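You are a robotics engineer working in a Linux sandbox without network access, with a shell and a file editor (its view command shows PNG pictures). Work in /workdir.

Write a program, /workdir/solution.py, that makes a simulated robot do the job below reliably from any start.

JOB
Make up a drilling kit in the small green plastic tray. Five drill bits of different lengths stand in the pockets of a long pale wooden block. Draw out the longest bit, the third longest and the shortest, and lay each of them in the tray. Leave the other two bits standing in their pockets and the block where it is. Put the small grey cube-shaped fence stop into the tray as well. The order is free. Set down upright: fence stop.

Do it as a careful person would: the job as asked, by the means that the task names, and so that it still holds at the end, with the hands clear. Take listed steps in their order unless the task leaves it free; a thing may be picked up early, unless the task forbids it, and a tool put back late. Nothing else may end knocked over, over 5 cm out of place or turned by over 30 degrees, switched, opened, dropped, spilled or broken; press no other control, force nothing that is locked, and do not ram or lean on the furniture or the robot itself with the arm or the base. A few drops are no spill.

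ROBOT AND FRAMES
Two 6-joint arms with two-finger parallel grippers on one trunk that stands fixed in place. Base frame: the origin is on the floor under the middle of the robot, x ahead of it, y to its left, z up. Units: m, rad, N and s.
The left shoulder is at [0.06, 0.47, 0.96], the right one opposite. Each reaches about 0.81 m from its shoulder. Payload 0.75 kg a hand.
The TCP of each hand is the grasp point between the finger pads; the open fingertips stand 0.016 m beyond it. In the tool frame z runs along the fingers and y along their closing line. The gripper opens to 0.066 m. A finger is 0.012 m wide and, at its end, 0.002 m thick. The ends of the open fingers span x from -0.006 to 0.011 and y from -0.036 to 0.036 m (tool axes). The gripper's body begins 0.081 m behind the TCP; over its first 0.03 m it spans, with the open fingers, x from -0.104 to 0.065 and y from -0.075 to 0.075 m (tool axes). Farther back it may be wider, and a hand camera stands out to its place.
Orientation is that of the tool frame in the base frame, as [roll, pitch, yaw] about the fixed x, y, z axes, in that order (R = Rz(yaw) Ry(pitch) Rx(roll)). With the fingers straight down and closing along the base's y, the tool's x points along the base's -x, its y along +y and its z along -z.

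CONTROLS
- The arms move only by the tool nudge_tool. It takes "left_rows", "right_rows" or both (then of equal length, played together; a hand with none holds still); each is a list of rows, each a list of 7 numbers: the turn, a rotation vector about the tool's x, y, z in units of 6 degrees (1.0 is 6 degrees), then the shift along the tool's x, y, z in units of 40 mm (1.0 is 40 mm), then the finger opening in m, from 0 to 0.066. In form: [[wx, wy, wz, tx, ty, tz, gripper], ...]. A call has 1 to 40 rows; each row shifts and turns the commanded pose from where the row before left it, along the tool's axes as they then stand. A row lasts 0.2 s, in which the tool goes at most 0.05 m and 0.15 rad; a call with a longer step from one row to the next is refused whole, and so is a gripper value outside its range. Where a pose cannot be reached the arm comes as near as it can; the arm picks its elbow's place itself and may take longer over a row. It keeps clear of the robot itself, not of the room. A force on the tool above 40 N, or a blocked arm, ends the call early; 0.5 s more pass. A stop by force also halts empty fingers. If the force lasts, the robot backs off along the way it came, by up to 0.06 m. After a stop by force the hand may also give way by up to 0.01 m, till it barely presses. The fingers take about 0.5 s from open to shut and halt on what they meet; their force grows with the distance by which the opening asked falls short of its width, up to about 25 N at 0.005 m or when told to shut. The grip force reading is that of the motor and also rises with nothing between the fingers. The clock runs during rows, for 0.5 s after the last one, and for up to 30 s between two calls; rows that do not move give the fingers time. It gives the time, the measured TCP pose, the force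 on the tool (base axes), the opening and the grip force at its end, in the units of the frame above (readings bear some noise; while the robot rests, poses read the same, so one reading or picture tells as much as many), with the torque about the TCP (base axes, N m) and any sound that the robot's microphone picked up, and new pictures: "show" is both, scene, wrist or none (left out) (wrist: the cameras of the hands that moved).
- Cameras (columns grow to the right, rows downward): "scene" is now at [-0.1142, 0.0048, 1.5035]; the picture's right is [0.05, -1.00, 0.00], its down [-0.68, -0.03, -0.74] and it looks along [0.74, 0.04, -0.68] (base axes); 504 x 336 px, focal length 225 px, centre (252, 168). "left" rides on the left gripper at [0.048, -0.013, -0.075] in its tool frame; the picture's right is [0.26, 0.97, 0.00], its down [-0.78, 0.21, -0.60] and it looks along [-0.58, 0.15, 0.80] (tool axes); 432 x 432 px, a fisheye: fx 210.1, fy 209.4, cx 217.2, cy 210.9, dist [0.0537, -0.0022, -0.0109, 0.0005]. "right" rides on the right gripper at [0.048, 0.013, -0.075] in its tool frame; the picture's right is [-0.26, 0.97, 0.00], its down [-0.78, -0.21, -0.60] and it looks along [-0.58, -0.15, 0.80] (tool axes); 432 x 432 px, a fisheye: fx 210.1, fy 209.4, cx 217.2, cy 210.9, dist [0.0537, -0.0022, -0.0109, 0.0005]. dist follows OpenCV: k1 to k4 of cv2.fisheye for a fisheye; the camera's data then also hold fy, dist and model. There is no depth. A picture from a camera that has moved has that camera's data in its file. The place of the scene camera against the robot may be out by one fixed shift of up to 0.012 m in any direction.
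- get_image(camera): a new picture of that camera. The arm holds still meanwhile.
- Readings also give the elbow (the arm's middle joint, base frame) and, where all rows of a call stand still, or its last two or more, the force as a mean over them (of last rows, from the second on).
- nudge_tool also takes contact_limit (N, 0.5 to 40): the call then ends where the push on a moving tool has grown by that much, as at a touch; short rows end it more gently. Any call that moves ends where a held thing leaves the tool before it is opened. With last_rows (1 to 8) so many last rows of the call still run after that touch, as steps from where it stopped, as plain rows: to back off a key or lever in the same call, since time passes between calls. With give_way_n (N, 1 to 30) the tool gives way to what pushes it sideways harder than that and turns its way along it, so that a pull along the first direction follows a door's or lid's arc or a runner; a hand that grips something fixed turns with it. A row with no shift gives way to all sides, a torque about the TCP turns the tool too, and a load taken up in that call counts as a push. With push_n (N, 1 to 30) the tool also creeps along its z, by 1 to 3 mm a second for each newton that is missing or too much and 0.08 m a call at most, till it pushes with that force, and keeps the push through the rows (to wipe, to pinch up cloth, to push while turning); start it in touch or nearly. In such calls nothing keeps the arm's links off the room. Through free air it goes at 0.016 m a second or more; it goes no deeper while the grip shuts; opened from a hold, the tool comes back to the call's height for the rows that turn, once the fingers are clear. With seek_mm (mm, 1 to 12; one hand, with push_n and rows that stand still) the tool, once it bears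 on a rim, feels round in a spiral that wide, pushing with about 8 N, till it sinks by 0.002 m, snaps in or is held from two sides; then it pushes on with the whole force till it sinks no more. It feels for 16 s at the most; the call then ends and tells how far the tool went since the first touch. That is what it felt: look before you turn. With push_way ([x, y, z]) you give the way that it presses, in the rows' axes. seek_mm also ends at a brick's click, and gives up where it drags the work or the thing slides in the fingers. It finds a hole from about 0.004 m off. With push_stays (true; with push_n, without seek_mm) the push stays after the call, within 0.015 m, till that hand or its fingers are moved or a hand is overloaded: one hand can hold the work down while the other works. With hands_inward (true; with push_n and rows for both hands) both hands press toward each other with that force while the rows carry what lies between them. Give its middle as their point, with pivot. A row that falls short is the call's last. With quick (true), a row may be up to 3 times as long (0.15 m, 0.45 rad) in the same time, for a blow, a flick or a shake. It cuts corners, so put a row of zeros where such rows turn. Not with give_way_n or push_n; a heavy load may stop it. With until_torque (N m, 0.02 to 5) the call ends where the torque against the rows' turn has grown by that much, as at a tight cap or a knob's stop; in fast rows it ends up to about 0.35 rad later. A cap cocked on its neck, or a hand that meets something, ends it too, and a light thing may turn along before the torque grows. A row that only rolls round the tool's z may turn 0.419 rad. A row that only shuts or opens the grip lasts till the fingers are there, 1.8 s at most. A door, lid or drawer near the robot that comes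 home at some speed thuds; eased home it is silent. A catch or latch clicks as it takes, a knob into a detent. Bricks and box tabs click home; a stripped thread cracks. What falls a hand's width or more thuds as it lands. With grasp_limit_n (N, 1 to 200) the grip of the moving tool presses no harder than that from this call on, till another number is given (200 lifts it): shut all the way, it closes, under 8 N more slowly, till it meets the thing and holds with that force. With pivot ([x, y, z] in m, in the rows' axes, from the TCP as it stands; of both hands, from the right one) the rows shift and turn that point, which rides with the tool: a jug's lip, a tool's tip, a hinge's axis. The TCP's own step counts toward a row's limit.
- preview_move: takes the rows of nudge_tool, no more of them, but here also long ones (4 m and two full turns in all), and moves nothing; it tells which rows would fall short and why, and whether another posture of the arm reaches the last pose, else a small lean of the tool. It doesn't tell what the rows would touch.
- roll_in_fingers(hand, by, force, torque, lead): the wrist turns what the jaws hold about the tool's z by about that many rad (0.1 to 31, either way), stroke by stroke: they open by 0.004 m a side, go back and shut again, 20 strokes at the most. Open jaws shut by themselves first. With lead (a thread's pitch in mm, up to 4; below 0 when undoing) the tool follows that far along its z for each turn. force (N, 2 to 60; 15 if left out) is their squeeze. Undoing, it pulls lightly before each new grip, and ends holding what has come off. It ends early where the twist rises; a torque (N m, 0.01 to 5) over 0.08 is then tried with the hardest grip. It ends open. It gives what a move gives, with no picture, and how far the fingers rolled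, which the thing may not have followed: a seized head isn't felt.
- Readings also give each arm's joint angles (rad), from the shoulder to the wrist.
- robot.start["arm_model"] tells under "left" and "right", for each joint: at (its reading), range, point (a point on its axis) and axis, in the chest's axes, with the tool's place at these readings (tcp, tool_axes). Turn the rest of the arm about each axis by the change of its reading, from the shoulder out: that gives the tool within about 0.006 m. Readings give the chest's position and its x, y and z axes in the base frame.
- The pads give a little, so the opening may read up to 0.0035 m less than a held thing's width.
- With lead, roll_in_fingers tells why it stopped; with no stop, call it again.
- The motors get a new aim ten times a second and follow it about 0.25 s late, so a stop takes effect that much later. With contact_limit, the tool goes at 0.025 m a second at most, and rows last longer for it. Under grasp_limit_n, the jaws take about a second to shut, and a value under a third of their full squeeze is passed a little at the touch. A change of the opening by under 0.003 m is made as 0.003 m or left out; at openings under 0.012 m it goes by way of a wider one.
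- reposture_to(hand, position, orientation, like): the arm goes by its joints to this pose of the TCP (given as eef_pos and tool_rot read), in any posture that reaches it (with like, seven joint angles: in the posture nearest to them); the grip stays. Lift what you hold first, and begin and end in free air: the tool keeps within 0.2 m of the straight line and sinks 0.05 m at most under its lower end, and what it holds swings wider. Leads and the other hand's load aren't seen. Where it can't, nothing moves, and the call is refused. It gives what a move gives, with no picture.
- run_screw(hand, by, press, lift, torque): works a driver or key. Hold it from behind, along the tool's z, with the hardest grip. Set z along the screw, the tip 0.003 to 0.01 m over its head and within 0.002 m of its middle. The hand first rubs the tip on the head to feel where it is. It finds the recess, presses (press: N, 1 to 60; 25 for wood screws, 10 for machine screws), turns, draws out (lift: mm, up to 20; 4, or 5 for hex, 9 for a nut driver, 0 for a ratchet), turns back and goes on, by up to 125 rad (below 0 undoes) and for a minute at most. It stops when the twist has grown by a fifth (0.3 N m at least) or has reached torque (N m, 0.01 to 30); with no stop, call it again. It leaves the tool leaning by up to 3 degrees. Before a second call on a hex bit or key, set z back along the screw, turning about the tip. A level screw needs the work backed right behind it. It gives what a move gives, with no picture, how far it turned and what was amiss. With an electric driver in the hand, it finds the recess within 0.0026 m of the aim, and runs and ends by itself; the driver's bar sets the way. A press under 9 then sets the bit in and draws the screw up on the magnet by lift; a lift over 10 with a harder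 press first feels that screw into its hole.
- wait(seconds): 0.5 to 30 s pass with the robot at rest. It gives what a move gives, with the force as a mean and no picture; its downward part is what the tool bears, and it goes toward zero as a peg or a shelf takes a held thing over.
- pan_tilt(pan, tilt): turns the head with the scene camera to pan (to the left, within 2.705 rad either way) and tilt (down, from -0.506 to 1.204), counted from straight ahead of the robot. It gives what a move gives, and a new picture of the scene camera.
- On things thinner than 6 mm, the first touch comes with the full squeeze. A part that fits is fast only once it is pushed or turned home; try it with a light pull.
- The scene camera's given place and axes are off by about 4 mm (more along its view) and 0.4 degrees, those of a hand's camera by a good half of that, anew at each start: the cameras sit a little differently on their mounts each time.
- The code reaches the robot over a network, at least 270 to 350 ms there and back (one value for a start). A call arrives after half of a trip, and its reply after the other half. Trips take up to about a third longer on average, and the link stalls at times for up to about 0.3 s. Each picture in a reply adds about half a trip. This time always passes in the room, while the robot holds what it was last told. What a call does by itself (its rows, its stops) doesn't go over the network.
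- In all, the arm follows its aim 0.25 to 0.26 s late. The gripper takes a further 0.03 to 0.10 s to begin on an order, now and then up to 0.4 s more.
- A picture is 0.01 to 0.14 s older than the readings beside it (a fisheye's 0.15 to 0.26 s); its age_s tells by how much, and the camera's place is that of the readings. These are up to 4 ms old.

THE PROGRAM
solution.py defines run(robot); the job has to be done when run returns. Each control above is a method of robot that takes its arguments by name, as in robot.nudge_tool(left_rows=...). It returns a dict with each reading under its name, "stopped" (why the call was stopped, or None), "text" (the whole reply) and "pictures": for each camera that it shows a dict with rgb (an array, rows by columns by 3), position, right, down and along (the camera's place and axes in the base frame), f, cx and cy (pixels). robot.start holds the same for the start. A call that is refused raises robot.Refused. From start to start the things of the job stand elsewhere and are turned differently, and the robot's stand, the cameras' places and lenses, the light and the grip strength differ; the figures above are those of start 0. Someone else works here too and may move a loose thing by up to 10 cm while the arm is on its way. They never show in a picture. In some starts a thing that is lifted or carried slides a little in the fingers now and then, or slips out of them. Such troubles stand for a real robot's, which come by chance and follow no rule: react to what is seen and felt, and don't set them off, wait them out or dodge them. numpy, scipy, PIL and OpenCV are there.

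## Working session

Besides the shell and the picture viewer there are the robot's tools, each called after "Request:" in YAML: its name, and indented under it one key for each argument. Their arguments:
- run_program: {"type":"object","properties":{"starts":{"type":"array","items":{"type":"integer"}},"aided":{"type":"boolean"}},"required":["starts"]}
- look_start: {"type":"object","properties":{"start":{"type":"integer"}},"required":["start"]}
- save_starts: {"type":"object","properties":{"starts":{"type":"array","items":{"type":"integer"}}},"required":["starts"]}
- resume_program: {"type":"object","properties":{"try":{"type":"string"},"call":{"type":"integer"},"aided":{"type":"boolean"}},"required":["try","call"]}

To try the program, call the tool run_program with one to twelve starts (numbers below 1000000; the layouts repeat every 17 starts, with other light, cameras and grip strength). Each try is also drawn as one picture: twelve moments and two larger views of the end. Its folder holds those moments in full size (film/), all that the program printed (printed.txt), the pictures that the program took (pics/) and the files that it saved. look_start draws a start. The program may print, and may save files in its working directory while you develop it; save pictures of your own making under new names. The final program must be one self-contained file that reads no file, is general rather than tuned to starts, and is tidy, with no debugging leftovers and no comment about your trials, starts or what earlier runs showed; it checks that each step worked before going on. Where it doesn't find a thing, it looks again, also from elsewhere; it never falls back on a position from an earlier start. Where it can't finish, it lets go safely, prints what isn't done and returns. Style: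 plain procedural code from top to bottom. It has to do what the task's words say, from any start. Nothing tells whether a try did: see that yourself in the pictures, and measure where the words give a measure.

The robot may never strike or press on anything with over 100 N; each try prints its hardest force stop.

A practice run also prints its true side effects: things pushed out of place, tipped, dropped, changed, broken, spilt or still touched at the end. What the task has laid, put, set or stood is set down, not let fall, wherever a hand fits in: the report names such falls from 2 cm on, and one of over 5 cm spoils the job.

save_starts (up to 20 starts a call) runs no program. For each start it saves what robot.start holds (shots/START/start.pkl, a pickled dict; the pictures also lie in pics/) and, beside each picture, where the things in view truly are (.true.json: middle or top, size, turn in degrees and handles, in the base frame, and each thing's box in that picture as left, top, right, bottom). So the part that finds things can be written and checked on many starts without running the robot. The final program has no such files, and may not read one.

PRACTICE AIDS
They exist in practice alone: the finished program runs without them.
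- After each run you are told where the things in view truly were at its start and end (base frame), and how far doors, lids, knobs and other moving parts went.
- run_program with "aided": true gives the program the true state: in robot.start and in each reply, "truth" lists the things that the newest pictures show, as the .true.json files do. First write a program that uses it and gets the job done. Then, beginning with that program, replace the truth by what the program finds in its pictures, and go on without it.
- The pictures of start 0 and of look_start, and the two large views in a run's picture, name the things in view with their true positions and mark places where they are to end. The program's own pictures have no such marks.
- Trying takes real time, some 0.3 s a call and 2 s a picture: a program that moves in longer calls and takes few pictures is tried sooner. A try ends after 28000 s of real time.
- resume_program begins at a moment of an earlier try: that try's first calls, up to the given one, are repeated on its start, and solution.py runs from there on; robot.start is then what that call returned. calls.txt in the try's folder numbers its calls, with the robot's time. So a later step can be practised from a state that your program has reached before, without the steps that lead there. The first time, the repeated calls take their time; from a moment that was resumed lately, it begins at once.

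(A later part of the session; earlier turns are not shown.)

```bash
cd /workdir && ls && wc -l src/*.py && cat build.sh && cat src/a_head.py src/b_view.py
```

```text
__pycache__
build.sh
camlib.py
dev.py
exp1.py
explore1.py
explore2.py
kin.py
mkexp.py
mont.py
moves.py
my
old
pics
pics.py
runs
shots
show.py
solution.py
src
start0
t1.py
t10.py
t11.py
t12.py
t13.py
t14.py
t15.py
t16.py
t17.py
t18.py
t19.py
t2.py
t20.py
t21.py
t22.py
t23.py
t24.py
t25.py
t26.py
t27.py
t28.py
t29.py
t3.py
t30.py
t31.py
t32.py
t33.py
t34.py
t35.py
t36.py
t37.py
t38.py
t39.py
t4.py
t40.py
t41.py
t42.py
t43.py
t44.py
t45.py
t5.py
t50.py
t51.py
t52.py
t53.py
t54.py
t55.py
t56.py
t57.py
t58.py
t59.py
t6.py
t60.py
t61.py
t7.py
t8.py
t9.py
x_pinch.py
  128 src/a_head.py
  204 src/b_view.py
  335 src/c_find.py
  266 src/d_arm.py
  550 src/e_task.py
   50 src/z_dev.py
 1533 total
#!/bin/sh
cd /workdir
if [ "$1" = final ]; then cat src/[a-y]_*.py > solution.py; else cat src/[a-z]_*.py > solution.py; fi
python3 -m py_compile solution.py && wc -l solution.py
"""Make up a drilling kit: three drill bits and the fence stop go into the green tray.

The scene camera finds the things roughly. A hand camera then fits a model of each thing to
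its picture, which places the thing relative to the fingers whatever the joints' error is.
A pose is a pair (position, rotation matrix) in the base frame. Lengths are in metres.
"""
import itertools

import cv2
import numpy as np
from scipy import ndimage
from scipy.spatial.transform import Rotation

DEG = np.pi / 180
UP = np.array([0.0, 0.0, 1.0])
ORIGIN = np.zeros(3), np.eye(3)

# The things of the job. Each has its origin in the middle of its underside, x along its length.
BENCH_Z = 0.861
TRAY_SIZE = np.array([0.200, 0.140, 0.030])
TRAY_INSIDE = np.array([0.188, 0.128])
TRAY_FLOOR = 0.004
TRAY_SEAM = 0.0074
BLOCK_SIZE = np.array([0.200, 0.050, 0.024])
POCKETS_X = 0.030 * np.arange(-3, 4)
POCKET_WIDTH = 0.012
POCKET_FLOOR = 0.004
BITS_TOP = 0.125
STOP_SIZE = np.array([0.050, 0.034, 0.042])
STOP_MIDDLE = STOP_SIZE * UP / 2
KNOB_LENGTH = 0.008
KNOB_HEIGHT = 0.026

# Where the kit is meant to go in the tray, whose x points away from the robot.
STOP_PLACE = (0.056, -0.026)
BIT_PLACES = ((-0.012, 0.036), (-0.030, 0.008), (-0.038, -0.022))
OVER_RIM = 0.055
DROOP = 6 * DEG

# One finger in the tool frame, y counted from its pad: the tapering end and the thick root.
FINGER_END = np.array([[8.2, 0.2, 16.4], [7.5, 2.1, 17.7], [-1.5, 0.3, 16.1], [-1.5, 2.2, 16.5],
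                       [17.4, 5.4, -32], [18, 22.4, -32], [-18, 4.7, -32], [-18, 22.4, -32]]) / 1000
FINGER_ROOT = np.array([[x, y, z] for x, z in [(17, -32), (23, -40), (26, -49), (19, -58), (19, -72),
                                               (-19, -72), (-18, -32)] for y in (5, 29)]) / 1000
PAD = np.array([0.0025, 0.0, 0.011])
OPEN = 0.066
AJAR = 0.020
EMPTY_GAP = 0.001


class Trouble(Exception):
    """A step did not work out."""


# ---------------------------------------------------------------- geometry

def unit(v):
    return v / np.linalg.norm(v, axis=-1, keepdims=True)


def turn(rotvec):
    return Rotation.from_rotvec(rotvec).as_matrix()


def about_z(angle):
    c, s = np.cos(angle), np.sin(angle)
    return np.array([[c, -s, 0], [s, c, 0], [0, 0, 1]])


def about_y(angle):
    c, s = np.cos(angle), np.sin(angle)
    return np.array([[c, 0, s], [0, 1, 0], [-s, 0, c]])


def turn_between(a, b):
    """The rotation vector, in base axes, that takes orientation a to b."""
    return Rotation.from_matrix(b @ a.T).as_rotvec()


def wrap(angle):
    return (angle + np.pi) % (2 * np.pi) - np.pi


def bearing(v):
    return np.arctan2(v[1], v[0])


def to_base(pose, points):
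    return np.asarray(points, float) @ pose[1].T + pose[0]


def to_local(pose, points):
    return (np.asarray(points, float) - pose[0]) @ pose[1]


def chain(outer, inner):
    return to_base(outer, inner[0]), outer[1] @ inner[1]


def relative(outer, pose):
    return to_local(outer, pose[0]), outer[1].T @ pose[1]


def tool_for(thing, held):
    """The tool's pose that brings a thing, held at a pose in the tool frame, to a pose in the room."""
    axes = thing[1] @ held[1].T
    return thing[0] - axes @ held[0], axes


def shifted(pose, by):
    return pose[0] + by, pose[1]


def standing(x, y, yaw):
    return np.array([x, y, BENCH_Z]), about_z(yaw)


def box_corners(size):
    return np.array(list(itertools.product((-0.5, 0.5), (-0.5, 0.5), (0, 1)))) * size


def grid(*axes):
    return np.stack(np.meshgrid(*axes, indexing='ij'), -1).reshape(-1, len(axes))


def span(reach, step):
    return step * np.arange(-round(reach / step), round(reach / step) + 1)


# ---------------------------------------------------------------- pictures

def make_view(picture):
    """A picture with its camera's pose; 'hidden' marks the pixels that show nothing of the room."""
    u, _, vt = np.linalg.svd(np.array([picture['right'], picture['down'], picture['along']], float).T)
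    rgb = np.asarray(picture['rgb'], np.float32)
    view = {'rgb': rgb, 'pose': (np.array(picture['position'], float), u @ vt),
            'focal': np.array([picture['f'], picture.get('fy', picture['f'])]),
            'centre': np.array([picture['cx'], picture['cy']]) - 0.5,
            'dist': picture['dist'] if picture.get('model') == 'fisheye' else None,
            'hidden': np.zeros(rgb.shape[:2], np.float32)}
    if view['dist'] is not None:
        rows, columns = np.indices(rgb.shape[:2])
        view['hidden'][np.hypot(columns - view['centre'][0], rows - view['centre'][1]) > 1.04 * picture['f']] = 1
    return view


def project(view, points):
    local = to_local(view['pose'], points)
    xy, z = local[..., :2], local[..., 2:]
    if view['dist'] is None:
        return view['centre'] + view['focal'] * xy / np.maximum(z, 1e-6)
    radius = np.linalg.norm(xy, axis=-1, keepdims=True) + 1e-12
    angle = np.minimum(np.arctan2(radius, z), 1.6)
    bend = np.polyval([*view['dist'][::-1], 1], angle ** 2)
    return view['centre'] + view['focal'] * xy * angle * bend / radius


def sample(image, pixels, outside=0.0):
    return ndimage.map_coordinates(image, [pixels[..., 1], pixels[..., 0]], order=1, cval=outside)


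def is_seen(view, pixels):
    return sample(view['hidden'], pixels, 1.0) < 0.01


def blur(image, sigma):
    return cv2.GaussianBlur(image, (0, 0), sigma)


def disc(width):
    return cv2.getStructuringElement(cv2.MORPH_ELLIPSE, (int(width) | 1, int(width) | 1))


def outline(corners, eye, step, trim=0.1):
    """Points and tangents round the silhouette of a convex body, the body to the tangents' right."""
    rays = corners - eye
    ahead = unit(unit(rays).mean(0))
    across = unit(np.cross(ahead, [0.3, 0.5, 0.8]))
    flat = rays @ np.array([across, np.cross(ahead, across)]).T / np.maximum(rays @ ahead, 1e-4)[:, None]
    ring = corners[cv2.convexHull((flat * 1000).astype(np.float32), returnPoints=False)[:, 0]]
    points, tangents = [], []
    for a, b in zip(ring, np.roll(ring, -1, 0)):
        for share in np.linspace(trim, 1 - trim, max(2, int(np.linalg.norm(b - a) / step))):
            points.append(a + share * (b - a))
            tangents.append(unit(b - a))
    return np.array(points), np.array(tangents)


def silhouette(view, corners, grow=0):
    """The mask of a convex body, given by its corners in the base frame."""
    mask = np.zeros(view['hidden'].shape, np.uint8)
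    ring = project(view, outline(corners, view['pose'][0], 0.004, 0.0)[0])
    cv2.fillPoly(mask, [np.round(ring).astype(np.int32)], 1)
    return (cv2.dilate(mask, disc(2 * grow)) if grow else mask).astype(np.float32)


def hide(view, corners, grow=4):
    """The same view with a convex body masked out."""
    return dict(view, hidden=np.maximum(view['hidden'], silhouette(view, corners, grow)))


def greenness(view):
    """High on the tray's walls, less so on its floor, near zero on the mat and low on wood."""
    r, g, b = cv2.split(blur(view['rgb'], 0.7))
    return np.clip(3.5 * (g - np.maximum(r, b)) / (g + 30), -0.5, 1.2)


def greyness(view):
    """High on bare light metal, low on the mat, on wood and in the tray."""
    r, g, b = cv2.split(blur(view['rgb'], 0.7))
    return np.clip((2 * (b - g) - np.maximum(g - r, 2 * (r - g))) / 60, -2, 0.3)


def darkness(view):
    return -blur(view['rgb'], 0.6).mean(2) / 100


def lightness(view):
    return np.log(blur(view['rgb'], 0.7).mean(2) + 10)


def thin_darkness(view, width):
    """By what share each pixel is darker than its surroundings, for marks under so many pixels wide."""
    grey = blur(view['rgb'], 0.6).mean(2)
    return 1 - (grey + 10) / (cv2.morphologyEx(grey, cv2.MORPH_CLOSE, disc(width)) + 10)


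# ---------------------------------------------------------------- fitting a model to a picture

def cross_sections(view, image, points, tangents, offsets):
    """The image's values across a model's lines, at offsets in pixels to each line's right."""
    pixels = project(view, points)
    along = unit(project(view, points + 1e-4 * tangents) - pixels)
    normals = np.stack([-along[:, 1], along[:, 0]], 1)
    spots = pixels[:, None] + offsets[:, None] * normals[:, None]
    values = np.mean([sample(image, spots + s * along[:, None]) for s in (-1.5, 0, 1.5)], 0)
    return pixels, normals, values, is_seen(view, spots)


def best_match(pixels, normals, response, offsets, least):
    """Where each cross section responds most, with a weight that is 0 where it responds too little."""
    rows = np.arange(len(response))
    best = np.argmax(response * (1 - 0.4 * (offsets / offsets.max()) ** 2), 1)
    around = np.clip(best[:, None] + np.arange(-3, 4), 0, len(offsets) - 1)
    peak = response[rows, best]
    share = np.maximum(response[rows[:, None], around] - 0.6 * peak[:, None], 1e-9)
    offset = (share * offsets[around]).sum(1) / share.sum(1)
    return pixels + offset[:, None] * normals, normals, np.clip(peak / least - 1, 0, 1)


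def match_edges(view, image, points, tangents, reach, least):
    """Find, near a model's edges, the steps up of the image toward the body."""
    offsets = span(reach + 4, 0.5)
    pixels, normals, values, seen = cross_sections(view, image, points, tangents, offsets)
    step = ndimage.gaussian_filter1d(values, 2.4, axis=1, order=1) * 6
    step *= ndimage.minimum_filter1d(seen, 9, axis=1)
    return best_match(pixels, normals, step[:, 8:-8], offsets[8:-8], least)


def refine(view, pose, match, reaches, slack):
    """Move a pose till a model lies on what `match` finds, in ever narrower searches.

    match(pose, reach) gives model points, their pixels as found, the normals and the weights.
    slack is how far the pose may be off: three lengths and three angles, in base axes.
    Returns the pose and, for each model point in view, whether it came to lie on its match.
    """
    start, slack, change = pose, np.asarray(slack, float), np.zeros(6)

    def moved(by):
        return start[0] + by[:3], turn(by[3:]) @ start[1]

    def misfit(by):
        return ((project(view, to_base(moved(by), points)) - found) * normals).sum(1)

    for reach in reaches:
        points, found, normals, weights = match(moved(change), reach)
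        for softness in (reach, reach / 2, max(0.7, reach / 4)):
            error = misfit(change)
            slope = np.stack([(misfit(change + d) - error) / 1e-5 for d in np.eye(6) * 1e-5], 1)
            trust = 0.5 * weights / (1 + (error / softness) ** 2) ** 2
            change = change - np.linalg.solve(slope.T * trust @ slope + np.diag(slack ** -2.0),
                                              slope.T @ (trust * error) + change / slack ** 2)
    in_view = is_seen(view, project(view, to_base(moved(change), points)))
    return moved(change), ((weights > 0.2) & (np.abs(misfit(change)) < 1.3))[in_view]


def fit_contours(view, contours, pose, reaches, slack):
    """Fit a body to steps in images. Each of contours is an image, the least step in it that counts
    and a function that gives points and tangents of the body as seen from a point."""
    def match(pose, reach):
        parts = []
        for image, least, contour in contours:
            points, tangents = contour(to_local(pose, view['pose'][0]))
            parts.append((points, *match_edges(view, image, to_base(pose, points), tangents @ pose[1].T, reach, least)))
        return map(np.concatenate, zip(*parts))

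    return refine(view, pose, match, reaches, slack)


def best_placing(view, pose, score, shifts, yaws):
    """The best of a grid of shifts (own axes) and turns; score takes a function from model points to pixels."""
    best = (-np.inf, pose)
    for yaw in yaws:
        axes = pose[1] @ about_z(yaw)
        origins = to_base(pose, shifts)
        marks = score(lambda points: project(view, origins[:, None] + points @ axes.T))
        if marks.max() > best[0]:
            best = (marks.max(), (origins[marks.argmax()], axes))
    return best


# ---------------------------------------------------------------- the fingers in their camera

def finger_bodies(shape, gap):
    return [(shape + [0, gap / 2, 0]) * [1, side, 1] for side in (-1, 1)]


def fit_fingers(view, tool, gap):
    """The camera's pose in the tool frame, as the fingers in its picture show it; None if they don't show well."""
    image = np.clip(darkness(view), -1.1, 0)

    def match(pose, reach):
        eye = to_local(pose, view['pose'][0])
        points, tangents = map(np.vstack, zip(*[outline(body, eye, 0.0015, 0.03)
                                                for body in finger_bodies(FINGER_END, gap)]))
        end = points[:, 2] > -0.02
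        points, tangents = points[end], tangents[end]
        return (points, *match_edges(view, image, to_base(pose, points), tangents @ pose[1].T, reach, 0.1))

    pose, good = refine(view, tool, match, (14, 9, 5, 3, 2), [0.003] * 3 + [0.3 * DEG] * 3)
    return relative(pose, view['pose']) if good.mean() > 0.8 else None
```

```bash
cd /workdir && cat src/c_find.py
```

```text
# ---------------------------------------------------------------- finding the things

def plan_image(view, image, z, xs, ys):
    """An image as it lies on the level plane at height z."""
    return sample(image, project(view, grid(xs, ys, [z]))).reshape(len(xs), len(ys))


def bench_grid(step):
    """Coordinates along x and y over the space before the robot."""
    return np.arange(0.2, 1.0, step), np.arange(-0.65, 0.65, step)


def peaks(score, xs, ys, apart, count):
    """The best separate places of a plan image, as (score, row, column)."""
    tops = np.argwhere(score == ndimage.maximum_filter(score, int(2 * apart / (xs[1] - xs[0]))))
    return sorted(((score[i, j], i, j) for i, j in tops), reverse=True)[:count]


def contrast_score(view, image, contour, pose, margin):
    """A score for best_placing: how much higher an image is just inside a contour than just outside."""
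    eye = to_local(pose, view['pose'][0])
    points, tangents = contour(eye)
    inward = unit(np.cross(points - eye, tangents)) * margin

    def score(pixels_of):
        inner, outer = pixels_of(points + inward), pixels_of(points - inward)
        seen = is_seen(view, inner) & is_seen(view, outer)
        return ((sample(image, inner) - sample(image, outer)) * seen).mean(1)

    return score


def tray_contour(eye):
    """The tray's outline without the foot of its long sides, where a label may hide the green."""
    points, tangents = outline(box_corners(TRAY_SIZE), eye, 0.004)
    green = (points[:, 2] > 0.001) | (np.abs(points[:, 0]) > 0.078)
    return points[green], tangents[green]


def tray_seam(eye):
    """The seam between the tray's light floor and its darker walls, as far as the rim doesn't hide it."""
    points, tangents = outline(box_corners(np.append(TRAY_INSIDE + 0.002, 0)) + TRAY_SEAM * UP, eye, 0.004, 0.04)
    at_rim = points + (eye - points) * (TRAY_SIZE[2] - TRAY_SEAM) / (eye[2] - TRAY_SEAM)
    shows = np.all(np.abs(at_rim[:, :2]) < TRAY_INSIDE / 2 - 0.003, 1)
    return points[shows], tangents[shows]


def stands_out(image, inner, outer):
    """By how much an image's mean over a disc exceeds that over a ring round it; widths are in pixels."""
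    ring = (disc(outer + 10) - np.pad(disc(outer), 5)).astype(np.float32)
    return cv2.filter2D(image, -1, disc(inner) / disc(inner).sum()) - cv2.filter2D(image, -1, ring / ring.sum())


def spot_trays(view):
    """Places, best first, where a picture of the whole bench shows something like the tray."""
    xs, ys = bench_grid(0.004)
    green, found = np.maximum(greenness(view), 0), []
    for _, i, j in peaks(stands_out(plan_image(view, green, BENCH_Z + 0.015, xs, ys), 45, 63), xs, ys, 0.1, 2):
        placings = []
        for yaw in np.arange(0, 180, 4) * DEG:
            pose = standing(xs[i], ys[j], yaw)
            score = contrast_score(view, green, tray_contour, pose, 0.008)
            placings.append(best_placing(view, pose, score, grid(span(0.044, 0.004), span(0.028, 0.004), [0]), [0]))
        found.append(max(placings, key=lambda placing: placing[0]))
    return [pose for mark, pose in sorted(found, key=lambda placing: -placing[0]) if mark > 0.33]


def fit_tray(view, guess, *reaches):
    """The tray in a hand camera's picture, at a guess or else within one of some reaches of it, or None."""
    green = greenness(view)
    contours = [(green, 0.12, tray_contour), (lightness(view), 0.06, tray_seam)]
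    score = contrast_score(view, blur(np.maximum(green, 0), 2), tray_contour, guess, 0.006)
    slack = np.array([0.01, 0.01, 0.005, 2 * DEG, 2 * DEG, 4 * DEG]) * (1 if reaches else 0.4)

    def fit(pose):
        return fit_contours(view, contours, pose, (16, 10, 6, 3, 2), slack)

    fits = [fit(guess)]
    for reach in reaches:
        if fits[-1][1].sum() < 150 or fits[-1][1].mean() < 0.9:
            shifts = grid(span(reach, reach / 12), span(reach, reach / 12), span(0.012, 0.012))
            fits.append(fit(fit(best_placing(view, guess, score, shifts, span(200 * reach, 4) * DEG)[1])[0]))
    pose, good = max(fits, key=lambda fit: 2 * fit[1].sum() - len(fit[1]))
    return pose if good.sum() > 50 and good.mean() > 0.7 else None


def spot_blocks(view):
    """Places, best first, where a picture of the whole bench shows a row of thin upright things."""
    xs, ys = bench_grid(0.003)
    dark = np.minimum(thin_darkness(view, 7), 0.45)
    pale = blur(cv2.morphologyEx(view['rgb'][..., 0], cv2.MORPH_CLOSE, disc(7)), 2)
    top = BENCH_Z + BLOCK_SIZE[2]
    pockets = plan_image(view, dark, top, xs, ys)
    posts = np.mean([plan_image(view, dark, top + z, xs, ys) for z in np.arange(0.01, 0.06, 0.007)], 0)
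    on_wood = np.clip(plan_image(view, pale, top, xs, ys) / np.percentile(pale, 90), 0, 1) ** 2
    yaws = np.arange(0, 180, 3) * DEG
    scores = []
    for yaw in yaws:
        def moved(image, x, y=0.0):
            di, dj = (about_z(yaw) @ [x, y, 0])[:2] / 0.003
            return cv2.warpAffine(image, np.float32([[1, 0, -dj], [0, 1, -di]]), image.shape[::-1])

        hole = pockets - np.maximum(moved(pockets, 0.015), moved(pockets, -0.015))
        post = posts - np.maximum(moved(posts, 0.015), moved(posts, -0.015))
        score = sum(moved(hole, x) for x in POCKETS_X) + sum(moved(post, x) for x in POCKETS_X[1:-1])
        scores.append(score * np.min([moved(on_wood, x) for x in POCKETS_X], 0))
    scores = np.array(scores)
    return [standing(xs[i], ys[j], yaws[scores[:, i, j].argmax()])
            for score, i, j in peaks(scores.max(0), xs, ys, 0.06, 3) if score > 0.3]


def pocket_edges(eye, filled):
    """Points and tangents on the pockets' rims; a bit hides the far part of its pocket."""
    points, tangents = [], []
    for number, x in enumerate(POCKETS_X):
        for quarter in range(4):
            tangent, outward = about_z(quarter * np.pi / 2)[:, :2].T
            for share in (-0.3, 0, 0.3):
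                offset = POCKET_WIDTH * (0.5 * outward + share * tangent)
                if number not in filled or offset @ unit((eye - [x, 0, 0]) * [1, 1, 0]) > 0.001:
                    points.append(offset + [x, 0, BLOCK_SIZE[2]])
                    tangents.append(tangent)
    return np.array(points), np.array(tangents)


def match_lines(view, image, points, tangents, reach, least):
    """Find, near a model's lines, the middles of the ridges of an image."""
    offsets = span(reach + 10, 0.5)
    pixels, normals, values, seen = cross_sections(view, image, points, tangents, offsets)
    ridge = ndimage.gaussian_filter1d(values, 5, axis=1) * ndimage.minimum_filter1d(seen, 21, axis=1)
    return best_match(pixels, normals, ridge[:, 20:-20], offsets[20:-20], least)


def fit_block(view, guess, filled, reach):
    """The block in a hand camera's picture, within `reach` of a guess, or None.

    filled lists the pockets known to hold a bit; None if that isn't known yet.
    """
    dark = thin_darkness(view, 27)
    soft = blur(dark, 1.5)
    eye = to_local(guess, view['pose'][0])
    near = np.array([0, np.sign(eye[1]), 0])
    mouths = np.array([[x, 0, BLOCK_SIZE[2]] for x in POCKETS_X])

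    def score(pixels_of):
        middle = pixels_of(mouths + 0.002 * near)
        around = [sample(soft, pixels_of(mouths + by)) for by in ([0.013, 0, 0], [-0.013, 0, 0], 0.013 * near)]
        return (np.minimum(sample(soft, middle) - np.max(around, 0), 0.3) * is_seen(view, middle)).sum(1)

    def match(pose, reach):
        points, tangents = pocket_edges(to_local(pose, view['pose'][0]), range(1, 6) if filled is None else filled)
        found = match_edges(view, dark, to_base(pose, points), tangents @ pose[1].T, reach, 0.08)
        if not filled:
            return (points, *found)
        shafts = grid(POCKETS_X[list(filled)], [0], BLOCK_SIZE[2] + np.arange(0.012, 0.056, 0.003))
        lines = match_lines(view, dark, to_base(pose, shafts), pose[1][:, 2], reach, 0.12)
        return (np.vstack([points, shafts]), np.vstack([found[0], lines[0]]), np.vstack([found[1], lines[1]]),
                np.concatenate([found[2], 0.3 * lines[2]]))

    pose = best_placing(view, guess, score, grid(span(reach, 0.003), span(reach, 0.003), span(reach / 2, 0.005)),
                        span(max(2, 200 * reach), 2) * DEG)[1]
    pose, good = refine(view, pose, match, (5, 4, 3, 2), [0.01, 0.01, 0.01, 2.5 * DEG, 2.5 * DEG, 5 * DEG])
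    return pose if good.sum() > 30 and good.mean() > 0.65 else None


def standing_bit(view, block, pocket):
    """The length of the bit in a pocket (0 if it is empty, None if it is hidden) and its lean along the row."""
    dark = thin_darkness(view, 27)
    heights = np.arange(BLOCK_SIZE[2] + 0.012, 0.15, 0.001)

    def across(lean, by):
        points = grid(POCKETS_X[pocket] + by, [0], heights)
        points[:, 0] += lean * (points[:, 2] - BLOCK_SIZE[2] / 2)
        pixels = project(view, to_base(block, points)).reshape(len(by), -1, 2)
        return sample(dark, pixels) * is_seen(view, pixels), is_seen(view, pixels)

    lean = max(span(0.22, 0.02), key=lambda lean: across(lean, span(0.002, 0.0005))[0][:, :45].mean())
    middle, seen = across(lean, span(0.004, 0.0005))
    sides = [across(lean, side * np.array([0.008, 0.009, 0.010]))[0].min(0) for side in (-1, 1)]
    contrast = middle.max(0) - np.maximum(*sides)
    usual = np.median(contrast[:30])
    end = np.argmax(np.cumsum(np.minimum(contrast, usual) - 0.5 * usual))
    if usual < 0.15:
        return (0.0 if seen[:, :30].mean() > 0.8 else None), 0.0
    return (heights[end] - POCKET_FLOOR if seen[:, end:end + 5].all() else None), lean


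def spot_stops(view):
    """Places, best first, where a picture of the whole bench shows a small light grey thing."""
    xs, ys = bench_grid(0.003)
    light = np.clip(blur(view['rgb'], 0.7).mean(2) / np.percentile(view['rgb'], 85), 0, 1)
    grey = plan_image(view, np.clip(greyness(view) + 0.7, 0, 0.7) * light, BENCH_Z + 0.03, xs, ys)
    ring = (disc(35) - np.pad(disc(25), 5)).astype(np.float32)
    on_bench = cv2.filter2D(plan_image(view, (light > 0.6).astype(np.float32), BENCH_Z + 0.03, xs, ys), -1,
                            ring / ring.sum())
    score = cv2.filter2D(grey, -1, disc(13) / disc(13).sum()) - cv2.filter2D(grey, -1, ring / ring.sum())
    score *= on_bench
    return [standing(xs[i], ys[j], 0.0) for score, i, j in peaks(score, xs, ys, 0.04, 3) if score > 0.1]


def stop_outline(eye):
    return outline(box_corners(STOP_SIZE - 0.001) + 0.0005 * UP, eye, 0.0015)


def stop_bevels(eye, up):
    """The lines where the stop's bright bevels end on its darker faces, which are those that look up less."""
    faces = [way for way in np.vstack([np.eye(3), -np.eye(3)])
             if (eye - STOP_MIDDLE) @ way > STOP_SIZE @ np.abs(way) / 2 + 0.01]
    lines = [(STOP_MIDDLE + STOP_SIZE * ((light + dark) / 2 + share * np.cross(dark, light)) - 0.002 * light,
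              np.cross(dark, light))
             for light, dark in itertools.permutations(faces, 2) if (light - dark) @ up > 0.3
             for share in np.linspace(-0.4, 0.4, 25)]
    return np.reshape(lines, (-1, 2, 3)).swapaxes(0, 1)


def is_upright(pose):
    return pose[1][2, 2] > np.cos(12 * DEG)


def rests_flat(pose):
    return np.abs(pose[1][2]).max() > np.cos(12 * DEG)


def settle_stop(view, starts, floor):
    """The best fit, from some poses, of the stop's body on a floor and its mark; None and 0 if it isn't the stop."""
    grey, light, corners = greyness(view), lightness(view), box_corners(STOP_SIZE)
    best, best_mark = None, 0
    for start in starts:
        contours = [(grey, 0.08, stop_outline), (light, 0.03, lambda eye: stop_bevels(eye, start[1][2]))]
        lean = DEG if rests_flat(start) else 8 * DEG
        pose, good = fit_contours(view, contours, start, (8, 5, 3, 2), [0.015, 0.015, 0.005, lean, lean, 15 * DEG])
        body = (silhouette(view, to_base(pose, corners)) > 0) & (view['hidden'] == 0)
        if good.sum() > 70 and body.any() and rests_flat(pose) == rests_flat(start):
            colour = np.median(view['rgb'][body & (light >= np.percentile(light[body], 70))], 0)
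            mark = good.mean() - ((to_base(pose, corners)[:, 2].min() - floor) / 0.035) ** 2
            if mark > max(best_mark, 0.68) and colour.max() > max(100, 5 * np.ptp(colour)):
                best, best_mark = pose, mark
    if best and is_upright(best):
        best = best[0], about_z(bearing(best[1][:, 0]))
    return best, best_mark


def stop_starts(view, poses, count):
    """The best few of some poses of the stop, each shifted to where its outline has the most contrast."""
    soft = blur(np.maximum(greyness(view), -1.2), 2)
    shifts = grid(span(0.012, 0.003), span(0.012, 0.003), span(0.004, 0.004))
    placings = [best_placing(view, pose, contrast_score(view, soft, stop_outline, pose, 0.003), shifts @ pose[1], [0])
                for pose in poses]
    return [pose for _, pose in sorted(placings, key=lambda placing: -placing[0])[:count]]


def grey_spot(view, point, reach):
    """The point on the level of a point, and within reach of it, where something like a grey cube stands."""
    pose = point, np.eye(3)
    score = contrast_score(view, blur(np.maximum(greyness(view), -1.2), 4),
                           lambda eye: outline(box_corners(0.04), eye, 0.008), pose, 0.008)
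    return best_placing(view, pose, score, grid(span(reach, 0.005), span(reach, 0.005), [0]), [0])[1][0]


def toppled_poses(spot):
    """The ways in which the stop may rest at a spot on a side or an edge."""
    angles = np.arange(0, 180, 15) * DEG
    turns = [about_z(yaw) @ about_y(tip) @ np.roll(np.eye(3), edge, 0)
             for edge, tip, yaw in itertools.product(range(3), angles, angles)]
    poses = [(spot + STOP_SIZE @ np.abs(axes[2]) / 2 * UP - axes @ STOP_MIDDLE, axes) for axes in turns]
    return [pose for pose in poses if not rests_flat(pose) or abs(pose[1][2, 2]) < 0.5]


def right_way_up(view, pose, likely):
    """Of the four poses that a toppled stop's body looks alike in, the one that its knob shows.

    Where the knob is out of sight, it is the one whose top faces most nearly a likely way.
    """
    busy = ndimage.gaussian_gradient_magnitude(lightness(view), 0.7)
    knob = box_corners(np.array([0.009, 0.005, 0.009])) + [0, 0.022, KNOB_HEIGHT - 0.0045]

    def mark(way):
        faces_us = unit(to_local(way, view['pose'][0]) - STOP_MIDDLE)[1] > 0.55
        return way[1][:, 2] @ likely + (100 * busy[silhouette(view, to_base(way, knob)) > 0].mean() - 6.5 if faces_us else 0)

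    flips = map(np.diag, ([1, 1, 1], [-1, -1, 1], [1, -1, -1], [-1, 1, -1]))
    return max((chain(pose, (STOP_MIDDLE - flip @ STOP_MIDDLE, flip)) for flip in flips), key=mark)


def fit_stop(view, point):
    """The stop's body in a hand camera's picture, near a point on the bench, however it rests; or None."""
    spots = np.unique([grey_spot(view, point, reach) for reach in (0.04, 0.12)], axis=0)
    starts = [start for spot in spots
              for start in stop_starts(view, [(spot, about_z(yaw)) for yaw in span(85, 10) * DEG], 4)]
    upright, mark = settle_stop(view, starts, point[2])
    if mark > 0.88:
        return upright
    starts = [start for spot, flat in itertools.product(spots, (True, False))
              for start in stop_starts(view, [pose for pose in toppled_poses(spot) if rests_flat(pose) == flat], 8)]
    toppled, toppled_mark = settle_stop(view, starts, point[2])
    return toppled if toppled_mark > max(0.88, mark + 0.12) else upright


def refit_stop(view, guess):
    """The stop's body close to a guess, or None."""
    nearby = stop_starts(view, [(guess[0], about_z(yaw) @ guess[1]) for yaw in span(8, 8) * DEG], 1)
    return settle_stop(view, [guess, *nearby], to_base(guess, box_corners(STOP_SIZE))[:, 2].min())[0]


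def dullness(view, width):
    """By what share each pixel has less colour than its surroundings: high on thin steel things."""
    colour = np.ptp(blur(view['rgb'], 0.7), axis=2)
    return 1 - (colour + 5) / (cv2.morphologyEx(colour, cv2.MORPH_CLOSE, disc(width)) + 5)


def fit_lying_bit(view, near, reach, length):
    """The likeliest level pose of a bit of some length within `reach` of a point, and its mark from 0 to 1."""
    step = 0.0015
    xs, ys = (near[axis] + span(reach + length, step) for axis in (0, 1))
    seen = plan_image(view, 1 - view['hidden'], near[2], xs, ys)
    dull = plan_image(view, np.minimum(dullness(view, 25), 0.6) / 0.6, near[2], xs, ys) * seen
    offsets = span(length / 2 + 0.015, step)
    spots = grid(offsets, offsets, [0])
    best = (-np.inf, None)
    for yaw in np.arange(0, 180, 3) * DEG:
        x, y = (spots @ about_z(yaw))[:, :2].T

        def mean_over(part, least):
            kernel = part.reshape(len(offsets), -1) / part.sum()
            return cv2.filter2D(dull, -1, kernel) / np.maximum(cv2.filter2D(seen, -1, kernel), least)

        beside = [mean_over((np.abs(x) < length / 2) & (np.abs(y - side) < 0.0015), 0.3) for side in (-0.009, 0.009)]
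        beyond = mean_over((np.abs(np.abs(x) - length / 2 - 0.008) < 0.006) & (np.abs(y) < 0.0015), 0.3)
        marks = mean_over((np.abs(x) < length / 2) & (np.abs(y) < 0.0015), 0.8) - sum(beside) / 2 - beyond / 4
        marks[np.hypot(*np.meshgrid(xs - near[0], ys - near[1], indexing='ij')) > reach] = -np.inf
        i, j = np.unravel_index(marks.argmax(), marks.shape)
        if marks[i, j] > best[0]:
            best = (marks[i, j], (np.array([xs[i], ys[j], near[2]]), about_z(yaw)))
    return best[1], best[0]
```

```bash
cd /workdir && cat src/d_arm.py
```

```text
# ---------------------------------------------------------------- the arms

# The six joints: waist, shoulder, elbow, forearm roll, wrist pitch, wrist roll.
SHOULDERS = {'left': np.array([0.06, 0.47, 0.96]), 'right': np.array([0.06, -0.47, 0.96])}
JOINT_SIGNS = {'left': np.array([-1, 1, 1, -1, 1, -1]), 'right': np.ones(6)}
UPPER_ARM, FOREARM, HAND_LENGTH, ELBOW_BEND = 0.3059, 0.300, 0.1998, 0.1974
JOINTS_LOW = np.array([-2.0, -1.5, 0.55, -2.6, 0.15, -2.86])
JOINTS_HIGH = np.array([2.0, 1.15, 2.8, 2.6, 2.05, 2.86])
EASY_ELBOW = 0.95
CLEAR_Z = BENCH_Z + 0.2

# By how much friction and weight keep each joint's reading above its aim, as the joint rises and as it falls.
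LAG_RISING = np.array([-0.1, 0.4, -0.15, -0.2, -0.1, -0.2]) * DEG
LAG_FALLING = np.array([0.1, 2.3, 0.7, 0.2, 0.35, 0.2]) * DEG


def pointing(heading, tilt, roll=0.0):
    """Tool axes whose fingers lean from straight down toward a heading; at roll 0 the camera is below them."""
    return about_z(heading) @ about_y(np.pi - tilt) @ about_z(roll)


def forward(hand, joints):
    waist = about_z(joints[0])
    upper_arm, forearm = waist @ about_y(joints[1] + ELBOW_BEND), waist @ about_y(joints[1] + joints[2])
    axes = forearm @ about_z(joints[3]) @ about_y(joints[4]) @ about_z(joints[5])
    return SHOULDERS[hand] + UPPER_ARM * upper_arm[:, 2] + FOREARM * forearm[:, 2] + HAND_LENGTH * axes[:, 2], axes


def inverse(hand, pose):
    """The joints for a pose; the arm is straight where the pose lies beyond its reach."""
    wrist = pose[0] - HAND_LENGTH * pose[1][:, 2] - SHOULDERS[hand]
    far = np.linalg.norm(wrist)
    waist, slope = bearing(wrist), np.arccos(wrist[2] / far)
    upper_arm = slope - np.arccos(min(1, (far ** 2 + UPPER_ARM ** 2 - FOREARM ** 2) / (2 * far * UPPER_ARM)))
    forearm = slope + np.arccos(min(1, (far ** 2 + FOREARM ** 2 - UPPER_ARM ** 2) / (2 * far * FOREARM)))
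    rest = (about_z(waist) @ about_y(forearm)).T @ pose[1]
    return np.array([waist, upper_arm - ELBOW_BEND, forearm - upper_arm + ELBOW_BEND, bearing(rest[:, 2]),
                     np.arccos(np.clip(rest[2, 2], -1, 1)), np.arctan2(rest[2, 1], -rest[2, 0])])


def strain(cell, hand, *poses):
    """How stretched an arm is at the worst of some poses: 0 while well bent, 1 at its limit, infinite out of reach."""
    joints = np.array([inverse(hand, pose) for pose in poses]) - cell[hand]['offsets']
    if np.any((joints < JOINTS_LOW) | (joints > JOINTS_HIGH)):
        return np.inf
    return max(0, (EASY_ELBOW - joints[:, 2].min()) / (EASY_ELBOW - JOINTS_LOW[2]))


def drawn_in(hand, pose, elbow=EASY_ELBOW):
    """A pose, drawn toward the shoulder as far as it takes to bend the elbow so much."""
    inward = unit((SHOULDERS[hand] - pose[0]) * [1, 1, 0])
    while inverse(hand, pose)[2] < elbow:
        pose = shifted(pose, 0.003 * inward)
    return pose


def hands_for(point):
    """Both hands, the one nearer to a point first."""
    return sorted(SHOULDERS, key=lambda hand: np.linalg.norm(point - SHOULDERS[hand]))


def other_hand(hand):
    return 'left' if hand == 'right' else 'right'


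def read_joints(cell, hand):
    return np.delete(cell['reply'][hand + '_joint angles'], 2) * JOINT_SIGNS[hand]


def read_gap(cell, hand):
    return cell['reply'][hand + '_finger_gap']


def hand_pose(cell, hand):
    """Where the tool is, by the joints' readings and their offsets as the camera has shown them."""
    return forward(hand, read_joints(cell, hand) + cell[hand]['offsets'])


def swing_to(cell, hand, pose):
    """Go by the joints, through free air."""
    arm, before = cell[hand], read_joints(cell, hand)
    aim = inverse(hand, pose) - arm['offsets']
    position, axes = forward(hand, aim)
    cell['reply'] = cell['robot'].reposture_to(
        hand=hand, position=position.tolist(), orientation=Rotation.from_matrix(axes).as_euler('xyz').tolist(),
        like=np.insert(aim * JOINT_SIGNS[hand], 2, 0).tolist())
    moved = read_joints(cell, hand) - before
    arm.update(aim=aim, ways=np.sign(moved) * (np.abs(moved) > 0.5 * DEG))
    check_arm(cell, hand)


def check_arm(cell, hand):
    """Make sure that the last move has run to its end and that the hand still holds its load."""
    arm, stopped = cell[hand], cell['reply']['stopped']
    if stopped:
        arm.update(aim=read_joints(cell, hand), ways=np.zeros(6))
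    if arm['load'] and read_gap(cell, hand) < EMPTY_GAP:
        thing, middle = arm['load']['thing'], to_base(hand_pose(cell, hand), PAD)
        thing['pose'], arm['load'] = relative(cell['tray'], standing(middle[0], middle[1], 0)), None
        raise Trouble(f"the {thing['name']} has slipped out of the fingers")
    if stopped:
        raise Trouble(f'the {hand} arm was stopped ({stopped})')


def play(cell, hand, aims, **options):
    """Lead the arm's aim through a list of joint angles, one row for each."""
    arm = cell[hand]
    poses = [forward(hand, joints) for joints in [arm['aim'], *aims]]
    steps = [relative(a, b) for a, b in zip(poses, poses[1:])]
    rows = [[*(Rotation.from_matrix(axes).as_rotvec() / (6 * DEG)).tolist(), *(shift / 0.04).tolist(), arm['gap']]
            for shift, axes in steps]
    for first in range(0, len(rows), 40):
        cell['reply'] = cell['robot'].nudge_tool(**{hand + '_rows': rows[first:first + 40]}, **options)
        arm['aim'] = aims[min(first + 40, len(aims)) - 1]
        check_arm(cell, hand)


def straight_path(hand, start, goal, pace):
    """Joint angles that take the TCP along a straight line, in steps of at most `pace`."""
    end, origin = inverse(hand, goal), forward(hand, start)[0]

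    def at(share):
        mixed = start + share * (end - start)
        joints = inverse(hand, (origin + share * (goal[0] - origin), forward(hand, mixed)[1]))
        return mixed + wrap(joints - mixed)

    samples = [forward(hand, at(share))[1] for share in np.linspace(0, 1, 11)]
    swing = 10 * max(np.linalg.norm(turn_between(a, b)) for a, b in zip(samples, samples[1:]))
    count = 1 + int(max(np.linalg.norm(goal[0] - origin) / pace, swing / 0.12))
    return [at(step / count) for step in range(1, count + 1)]


def travel(cell, hand, *goals, pace=0.02):
    """Take the tool along straight lines through some poses, leading each joint by its lag."""
    arm, joints = cell[hand], read_joints(cell, hand)
    lag, path, aims = joints - arm['aim'], [joints + arm['offsets']], []
    for goal in goals:
        path += straight_path(hand, path[-1], goal, pace)
    for wanted in path[1:] - arm['offsets']:
        ways = np.sign(wanted - joints) * (np.abs(wanted - joints) > 0.05 * DEG)
        turning, band = (ways != 0) & (ways != arm['ways']), LAG_FALLING - LAG_RISING
        if turning.any():
            lag = lag + turning * np.where(ways > 0, np.clip(LAG_RISING - lag, -band, 0),
                                           np.clip(LAG_FALLING - lag, 0, band))
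            aims.append(joints - lag)
        arm['ways'], joints = np.where(ways, ways, arm['ways']), np.where(ways, wanted, joints)
        aims.append(joints - lag)
    play(cell, hand, aims + aims[-1:])


def move_to(cell, hand, *goals, pace=0.02, within=0.002):
    """Travel, then correct till the readings show the tool at the last pose."""
    limit = 0.02
    for _ in range(4):
        travel(cell, hand, *goals, pace=pace)
        goals = goals[-1:]
        miss = np.linalg.norm(hand_pose(cell, hand)[0] - goals[0][0])
        if miss < within:
            return
        if miss > max(limit, within + 0.012):
            raise Trouble(f'something is in the way of the {hand} hand')
        limit = 0.008


def rise(cell, hand, height):
    """Take the tool straight up a little, then on up to a height, drawing it in if the arm is stretched."""
    tool = hand_pose(cell, hand)
    way = height - tool[0][2]
    if way > 0.02:
        goals = [drawn_in(hand, shifted(tool, min(way, 0.045) * UP), JOINTS_LOW[2]), drawn_in(hand, shifted(tool, way * UP))]
        move_to(cell, hand, *goals[:1 + (way > 0.045)], pace=0.015, within=0.006 if cell[hand]['load'] else 0.02)


def touch_down(cell, hand, pose):
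    """Lower the tool to a pose and on, till it stays behind because it bears on something."""
    for depth in (0.002, 0.006, 0.010, 0.014):
        travel(cell, hand, shifted(pose, -depth * UP), pace=0.004)
        if hand_pose(cell, hand)[0][2] > pose[0][2] - depth + 0.002:
            return


def set_gap(cell, hand, gap):
    cell[hand]['gap'] = gap
    play(cell, hand, [cell[hand]['aim']] * 3)
    return read_gap(cell, hand)


def go_over(cell, hand, pose):
    """Go to a pose by way of a height that clears the things on the bench, the other arm out of the way."""
    park(cell, other_hand(hand))
    rise(cell, hand, CLEAR_Z)
    swing_to(cell, hand, drawn_in(hand, shifted(pose, max(0, CLEAR_Z - pose[0][2]) * UP)))
    travel(cell, hand, pose)


def park(cell, hand):
    """Put an arm out to its side, where it hides nothing from the scene camera."""
    pose = SHOULDERS[hand] * [0, 1.17, 0] + [0.25, 0, 1.12], pointing(0, 10 * DEG)
    if np.linalg.norm(hand_pose(cell, hand)[0] - pose[0]) > 0.08:
        rise(cell, hand, CLEAR_Z)
        swing_to(cell, hand, pose)


def park_both(cell):
    for hand in SHOULDERS:
        park(cell, hand)


# ---------------------------------------------------------------- looking with a hand

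def look(cell, hand):
    """A picture from a hand's camera, posed by the corrected joints, with the fingers and their load masked out."""
    arm = cell[hand]
    play(cell, hand, [arm['aim']], show='wrist')
    reply, gap = cell['reply'], read_gap(cell, hand)
    view = make_view(reply['pictures'][hand])
    as_read = np.array(reply[hand + '_eef_pos']), Rotation.from_euler('xyz', reply[hand + '_tool_rot']).as_matrix()
    if arm['gap'] == OPEN:
        arm['mount'] = fit_fingers(view, as_read, gap) or arm['mount']
    tool = hand_pose(cell, hand)
    view['pose'] = chain(tool, arm['mount'] or relative(as_read, view['pose']))
    for body in finger_bodies(FINGER_END, gap) + finger_bodies(FINGER_ROOT, gap):
        view = hide(view, to_base(tool, body))
    if arm['load']:
        view = hide(view, to_base(chain(tool, arm['load']['held']), box_corners(arm['load']['thing']['size'])), 8)
    return view


def level_by(cell, hand, view, seen):
    """Correct the joints' offsets, and the view, by a thing that stands level on the bench. Gives its true pose."""
    joints = read_joints(cell, hand) + cell[hand]['offsets']
    in_tool = relative(forward(hand, joints), seen)

    def misfit(change):
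        position, axes = chain(forward(hand, joints + change), in_tool)
        return np.array([*axes[:2, 2] / (0.8 * DEG), (position[2] - BENCH_Z) / 0.002])

    doubt = np.diag((np.array([0.7, 0.7, 1, 2, 2, 6]) * DEG) ** 2)
    error = misfit(np.zeros(6))
    slope = np.stack([(misfit(d) - error) / 1e-5 for d in np.eye(6) * 1e-5], 1)
    cell[hand]['offsets'] -= doubt @ slope.T @ np.linalg.solve(slope @ doubt @ slope.T + np.eye(3), error)
    view['pose'] = chain(hand_pose(cell, hand), relative(forward(hand, joints), view['pose']))
    return chain(hand_pose(cell, hand), in_tool)


def clearance(points, boxes):
    """How near a set of points, or each of several sets, comes to some boxes, each a pose and a size."""
    beyond = (np.maximum(np.abs(to_local(pose, points) - UP * size / 2) - size / 2, 0) for pose, size in boxes)
    return np.sqrt(np.min([np.einsum('...i,...i', way, way).min(-1) for way in beyond], 0, initial=1.0))


def hull_points(corners, count):
    """Points over the faces of a convex body."""
    lines = [np.linspace(a, b, count)[1:-1] for a, b in itertools.combinations(corners, 2)]
    return np.vstack([corners, *lines])


def hand_points(gap):
    """Points over the fingers, their rail, the camera, the bracket opposite it and the wrist, in the tool frame."""
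    rail = grid(span(0.03, 0.01), span(0.075, 0.0075), [-0.081])
    camera = grid(np.linspace(0.03, 0.065, 5), span(0.028, 0.007), [-0.072, -0.086, -0.1])
    bracket = grid(np.linspace(-0.104, -0.03, 9), span(0.024, 0.008), [-0.081, -0.111])
    wrist = grid(span(0.036, 0.018), span(0.036, 0.018), [-0.125, -0.15, -0.175, -0.2])
    ends = [hull_points(corners, 5) for corners in finger_bodies(FINGER_END, gap)]
    return np.vstack([rail, camera, bracket, wrist, *ends, *finger_bodies(FINGER_ROOT, gap)])
```

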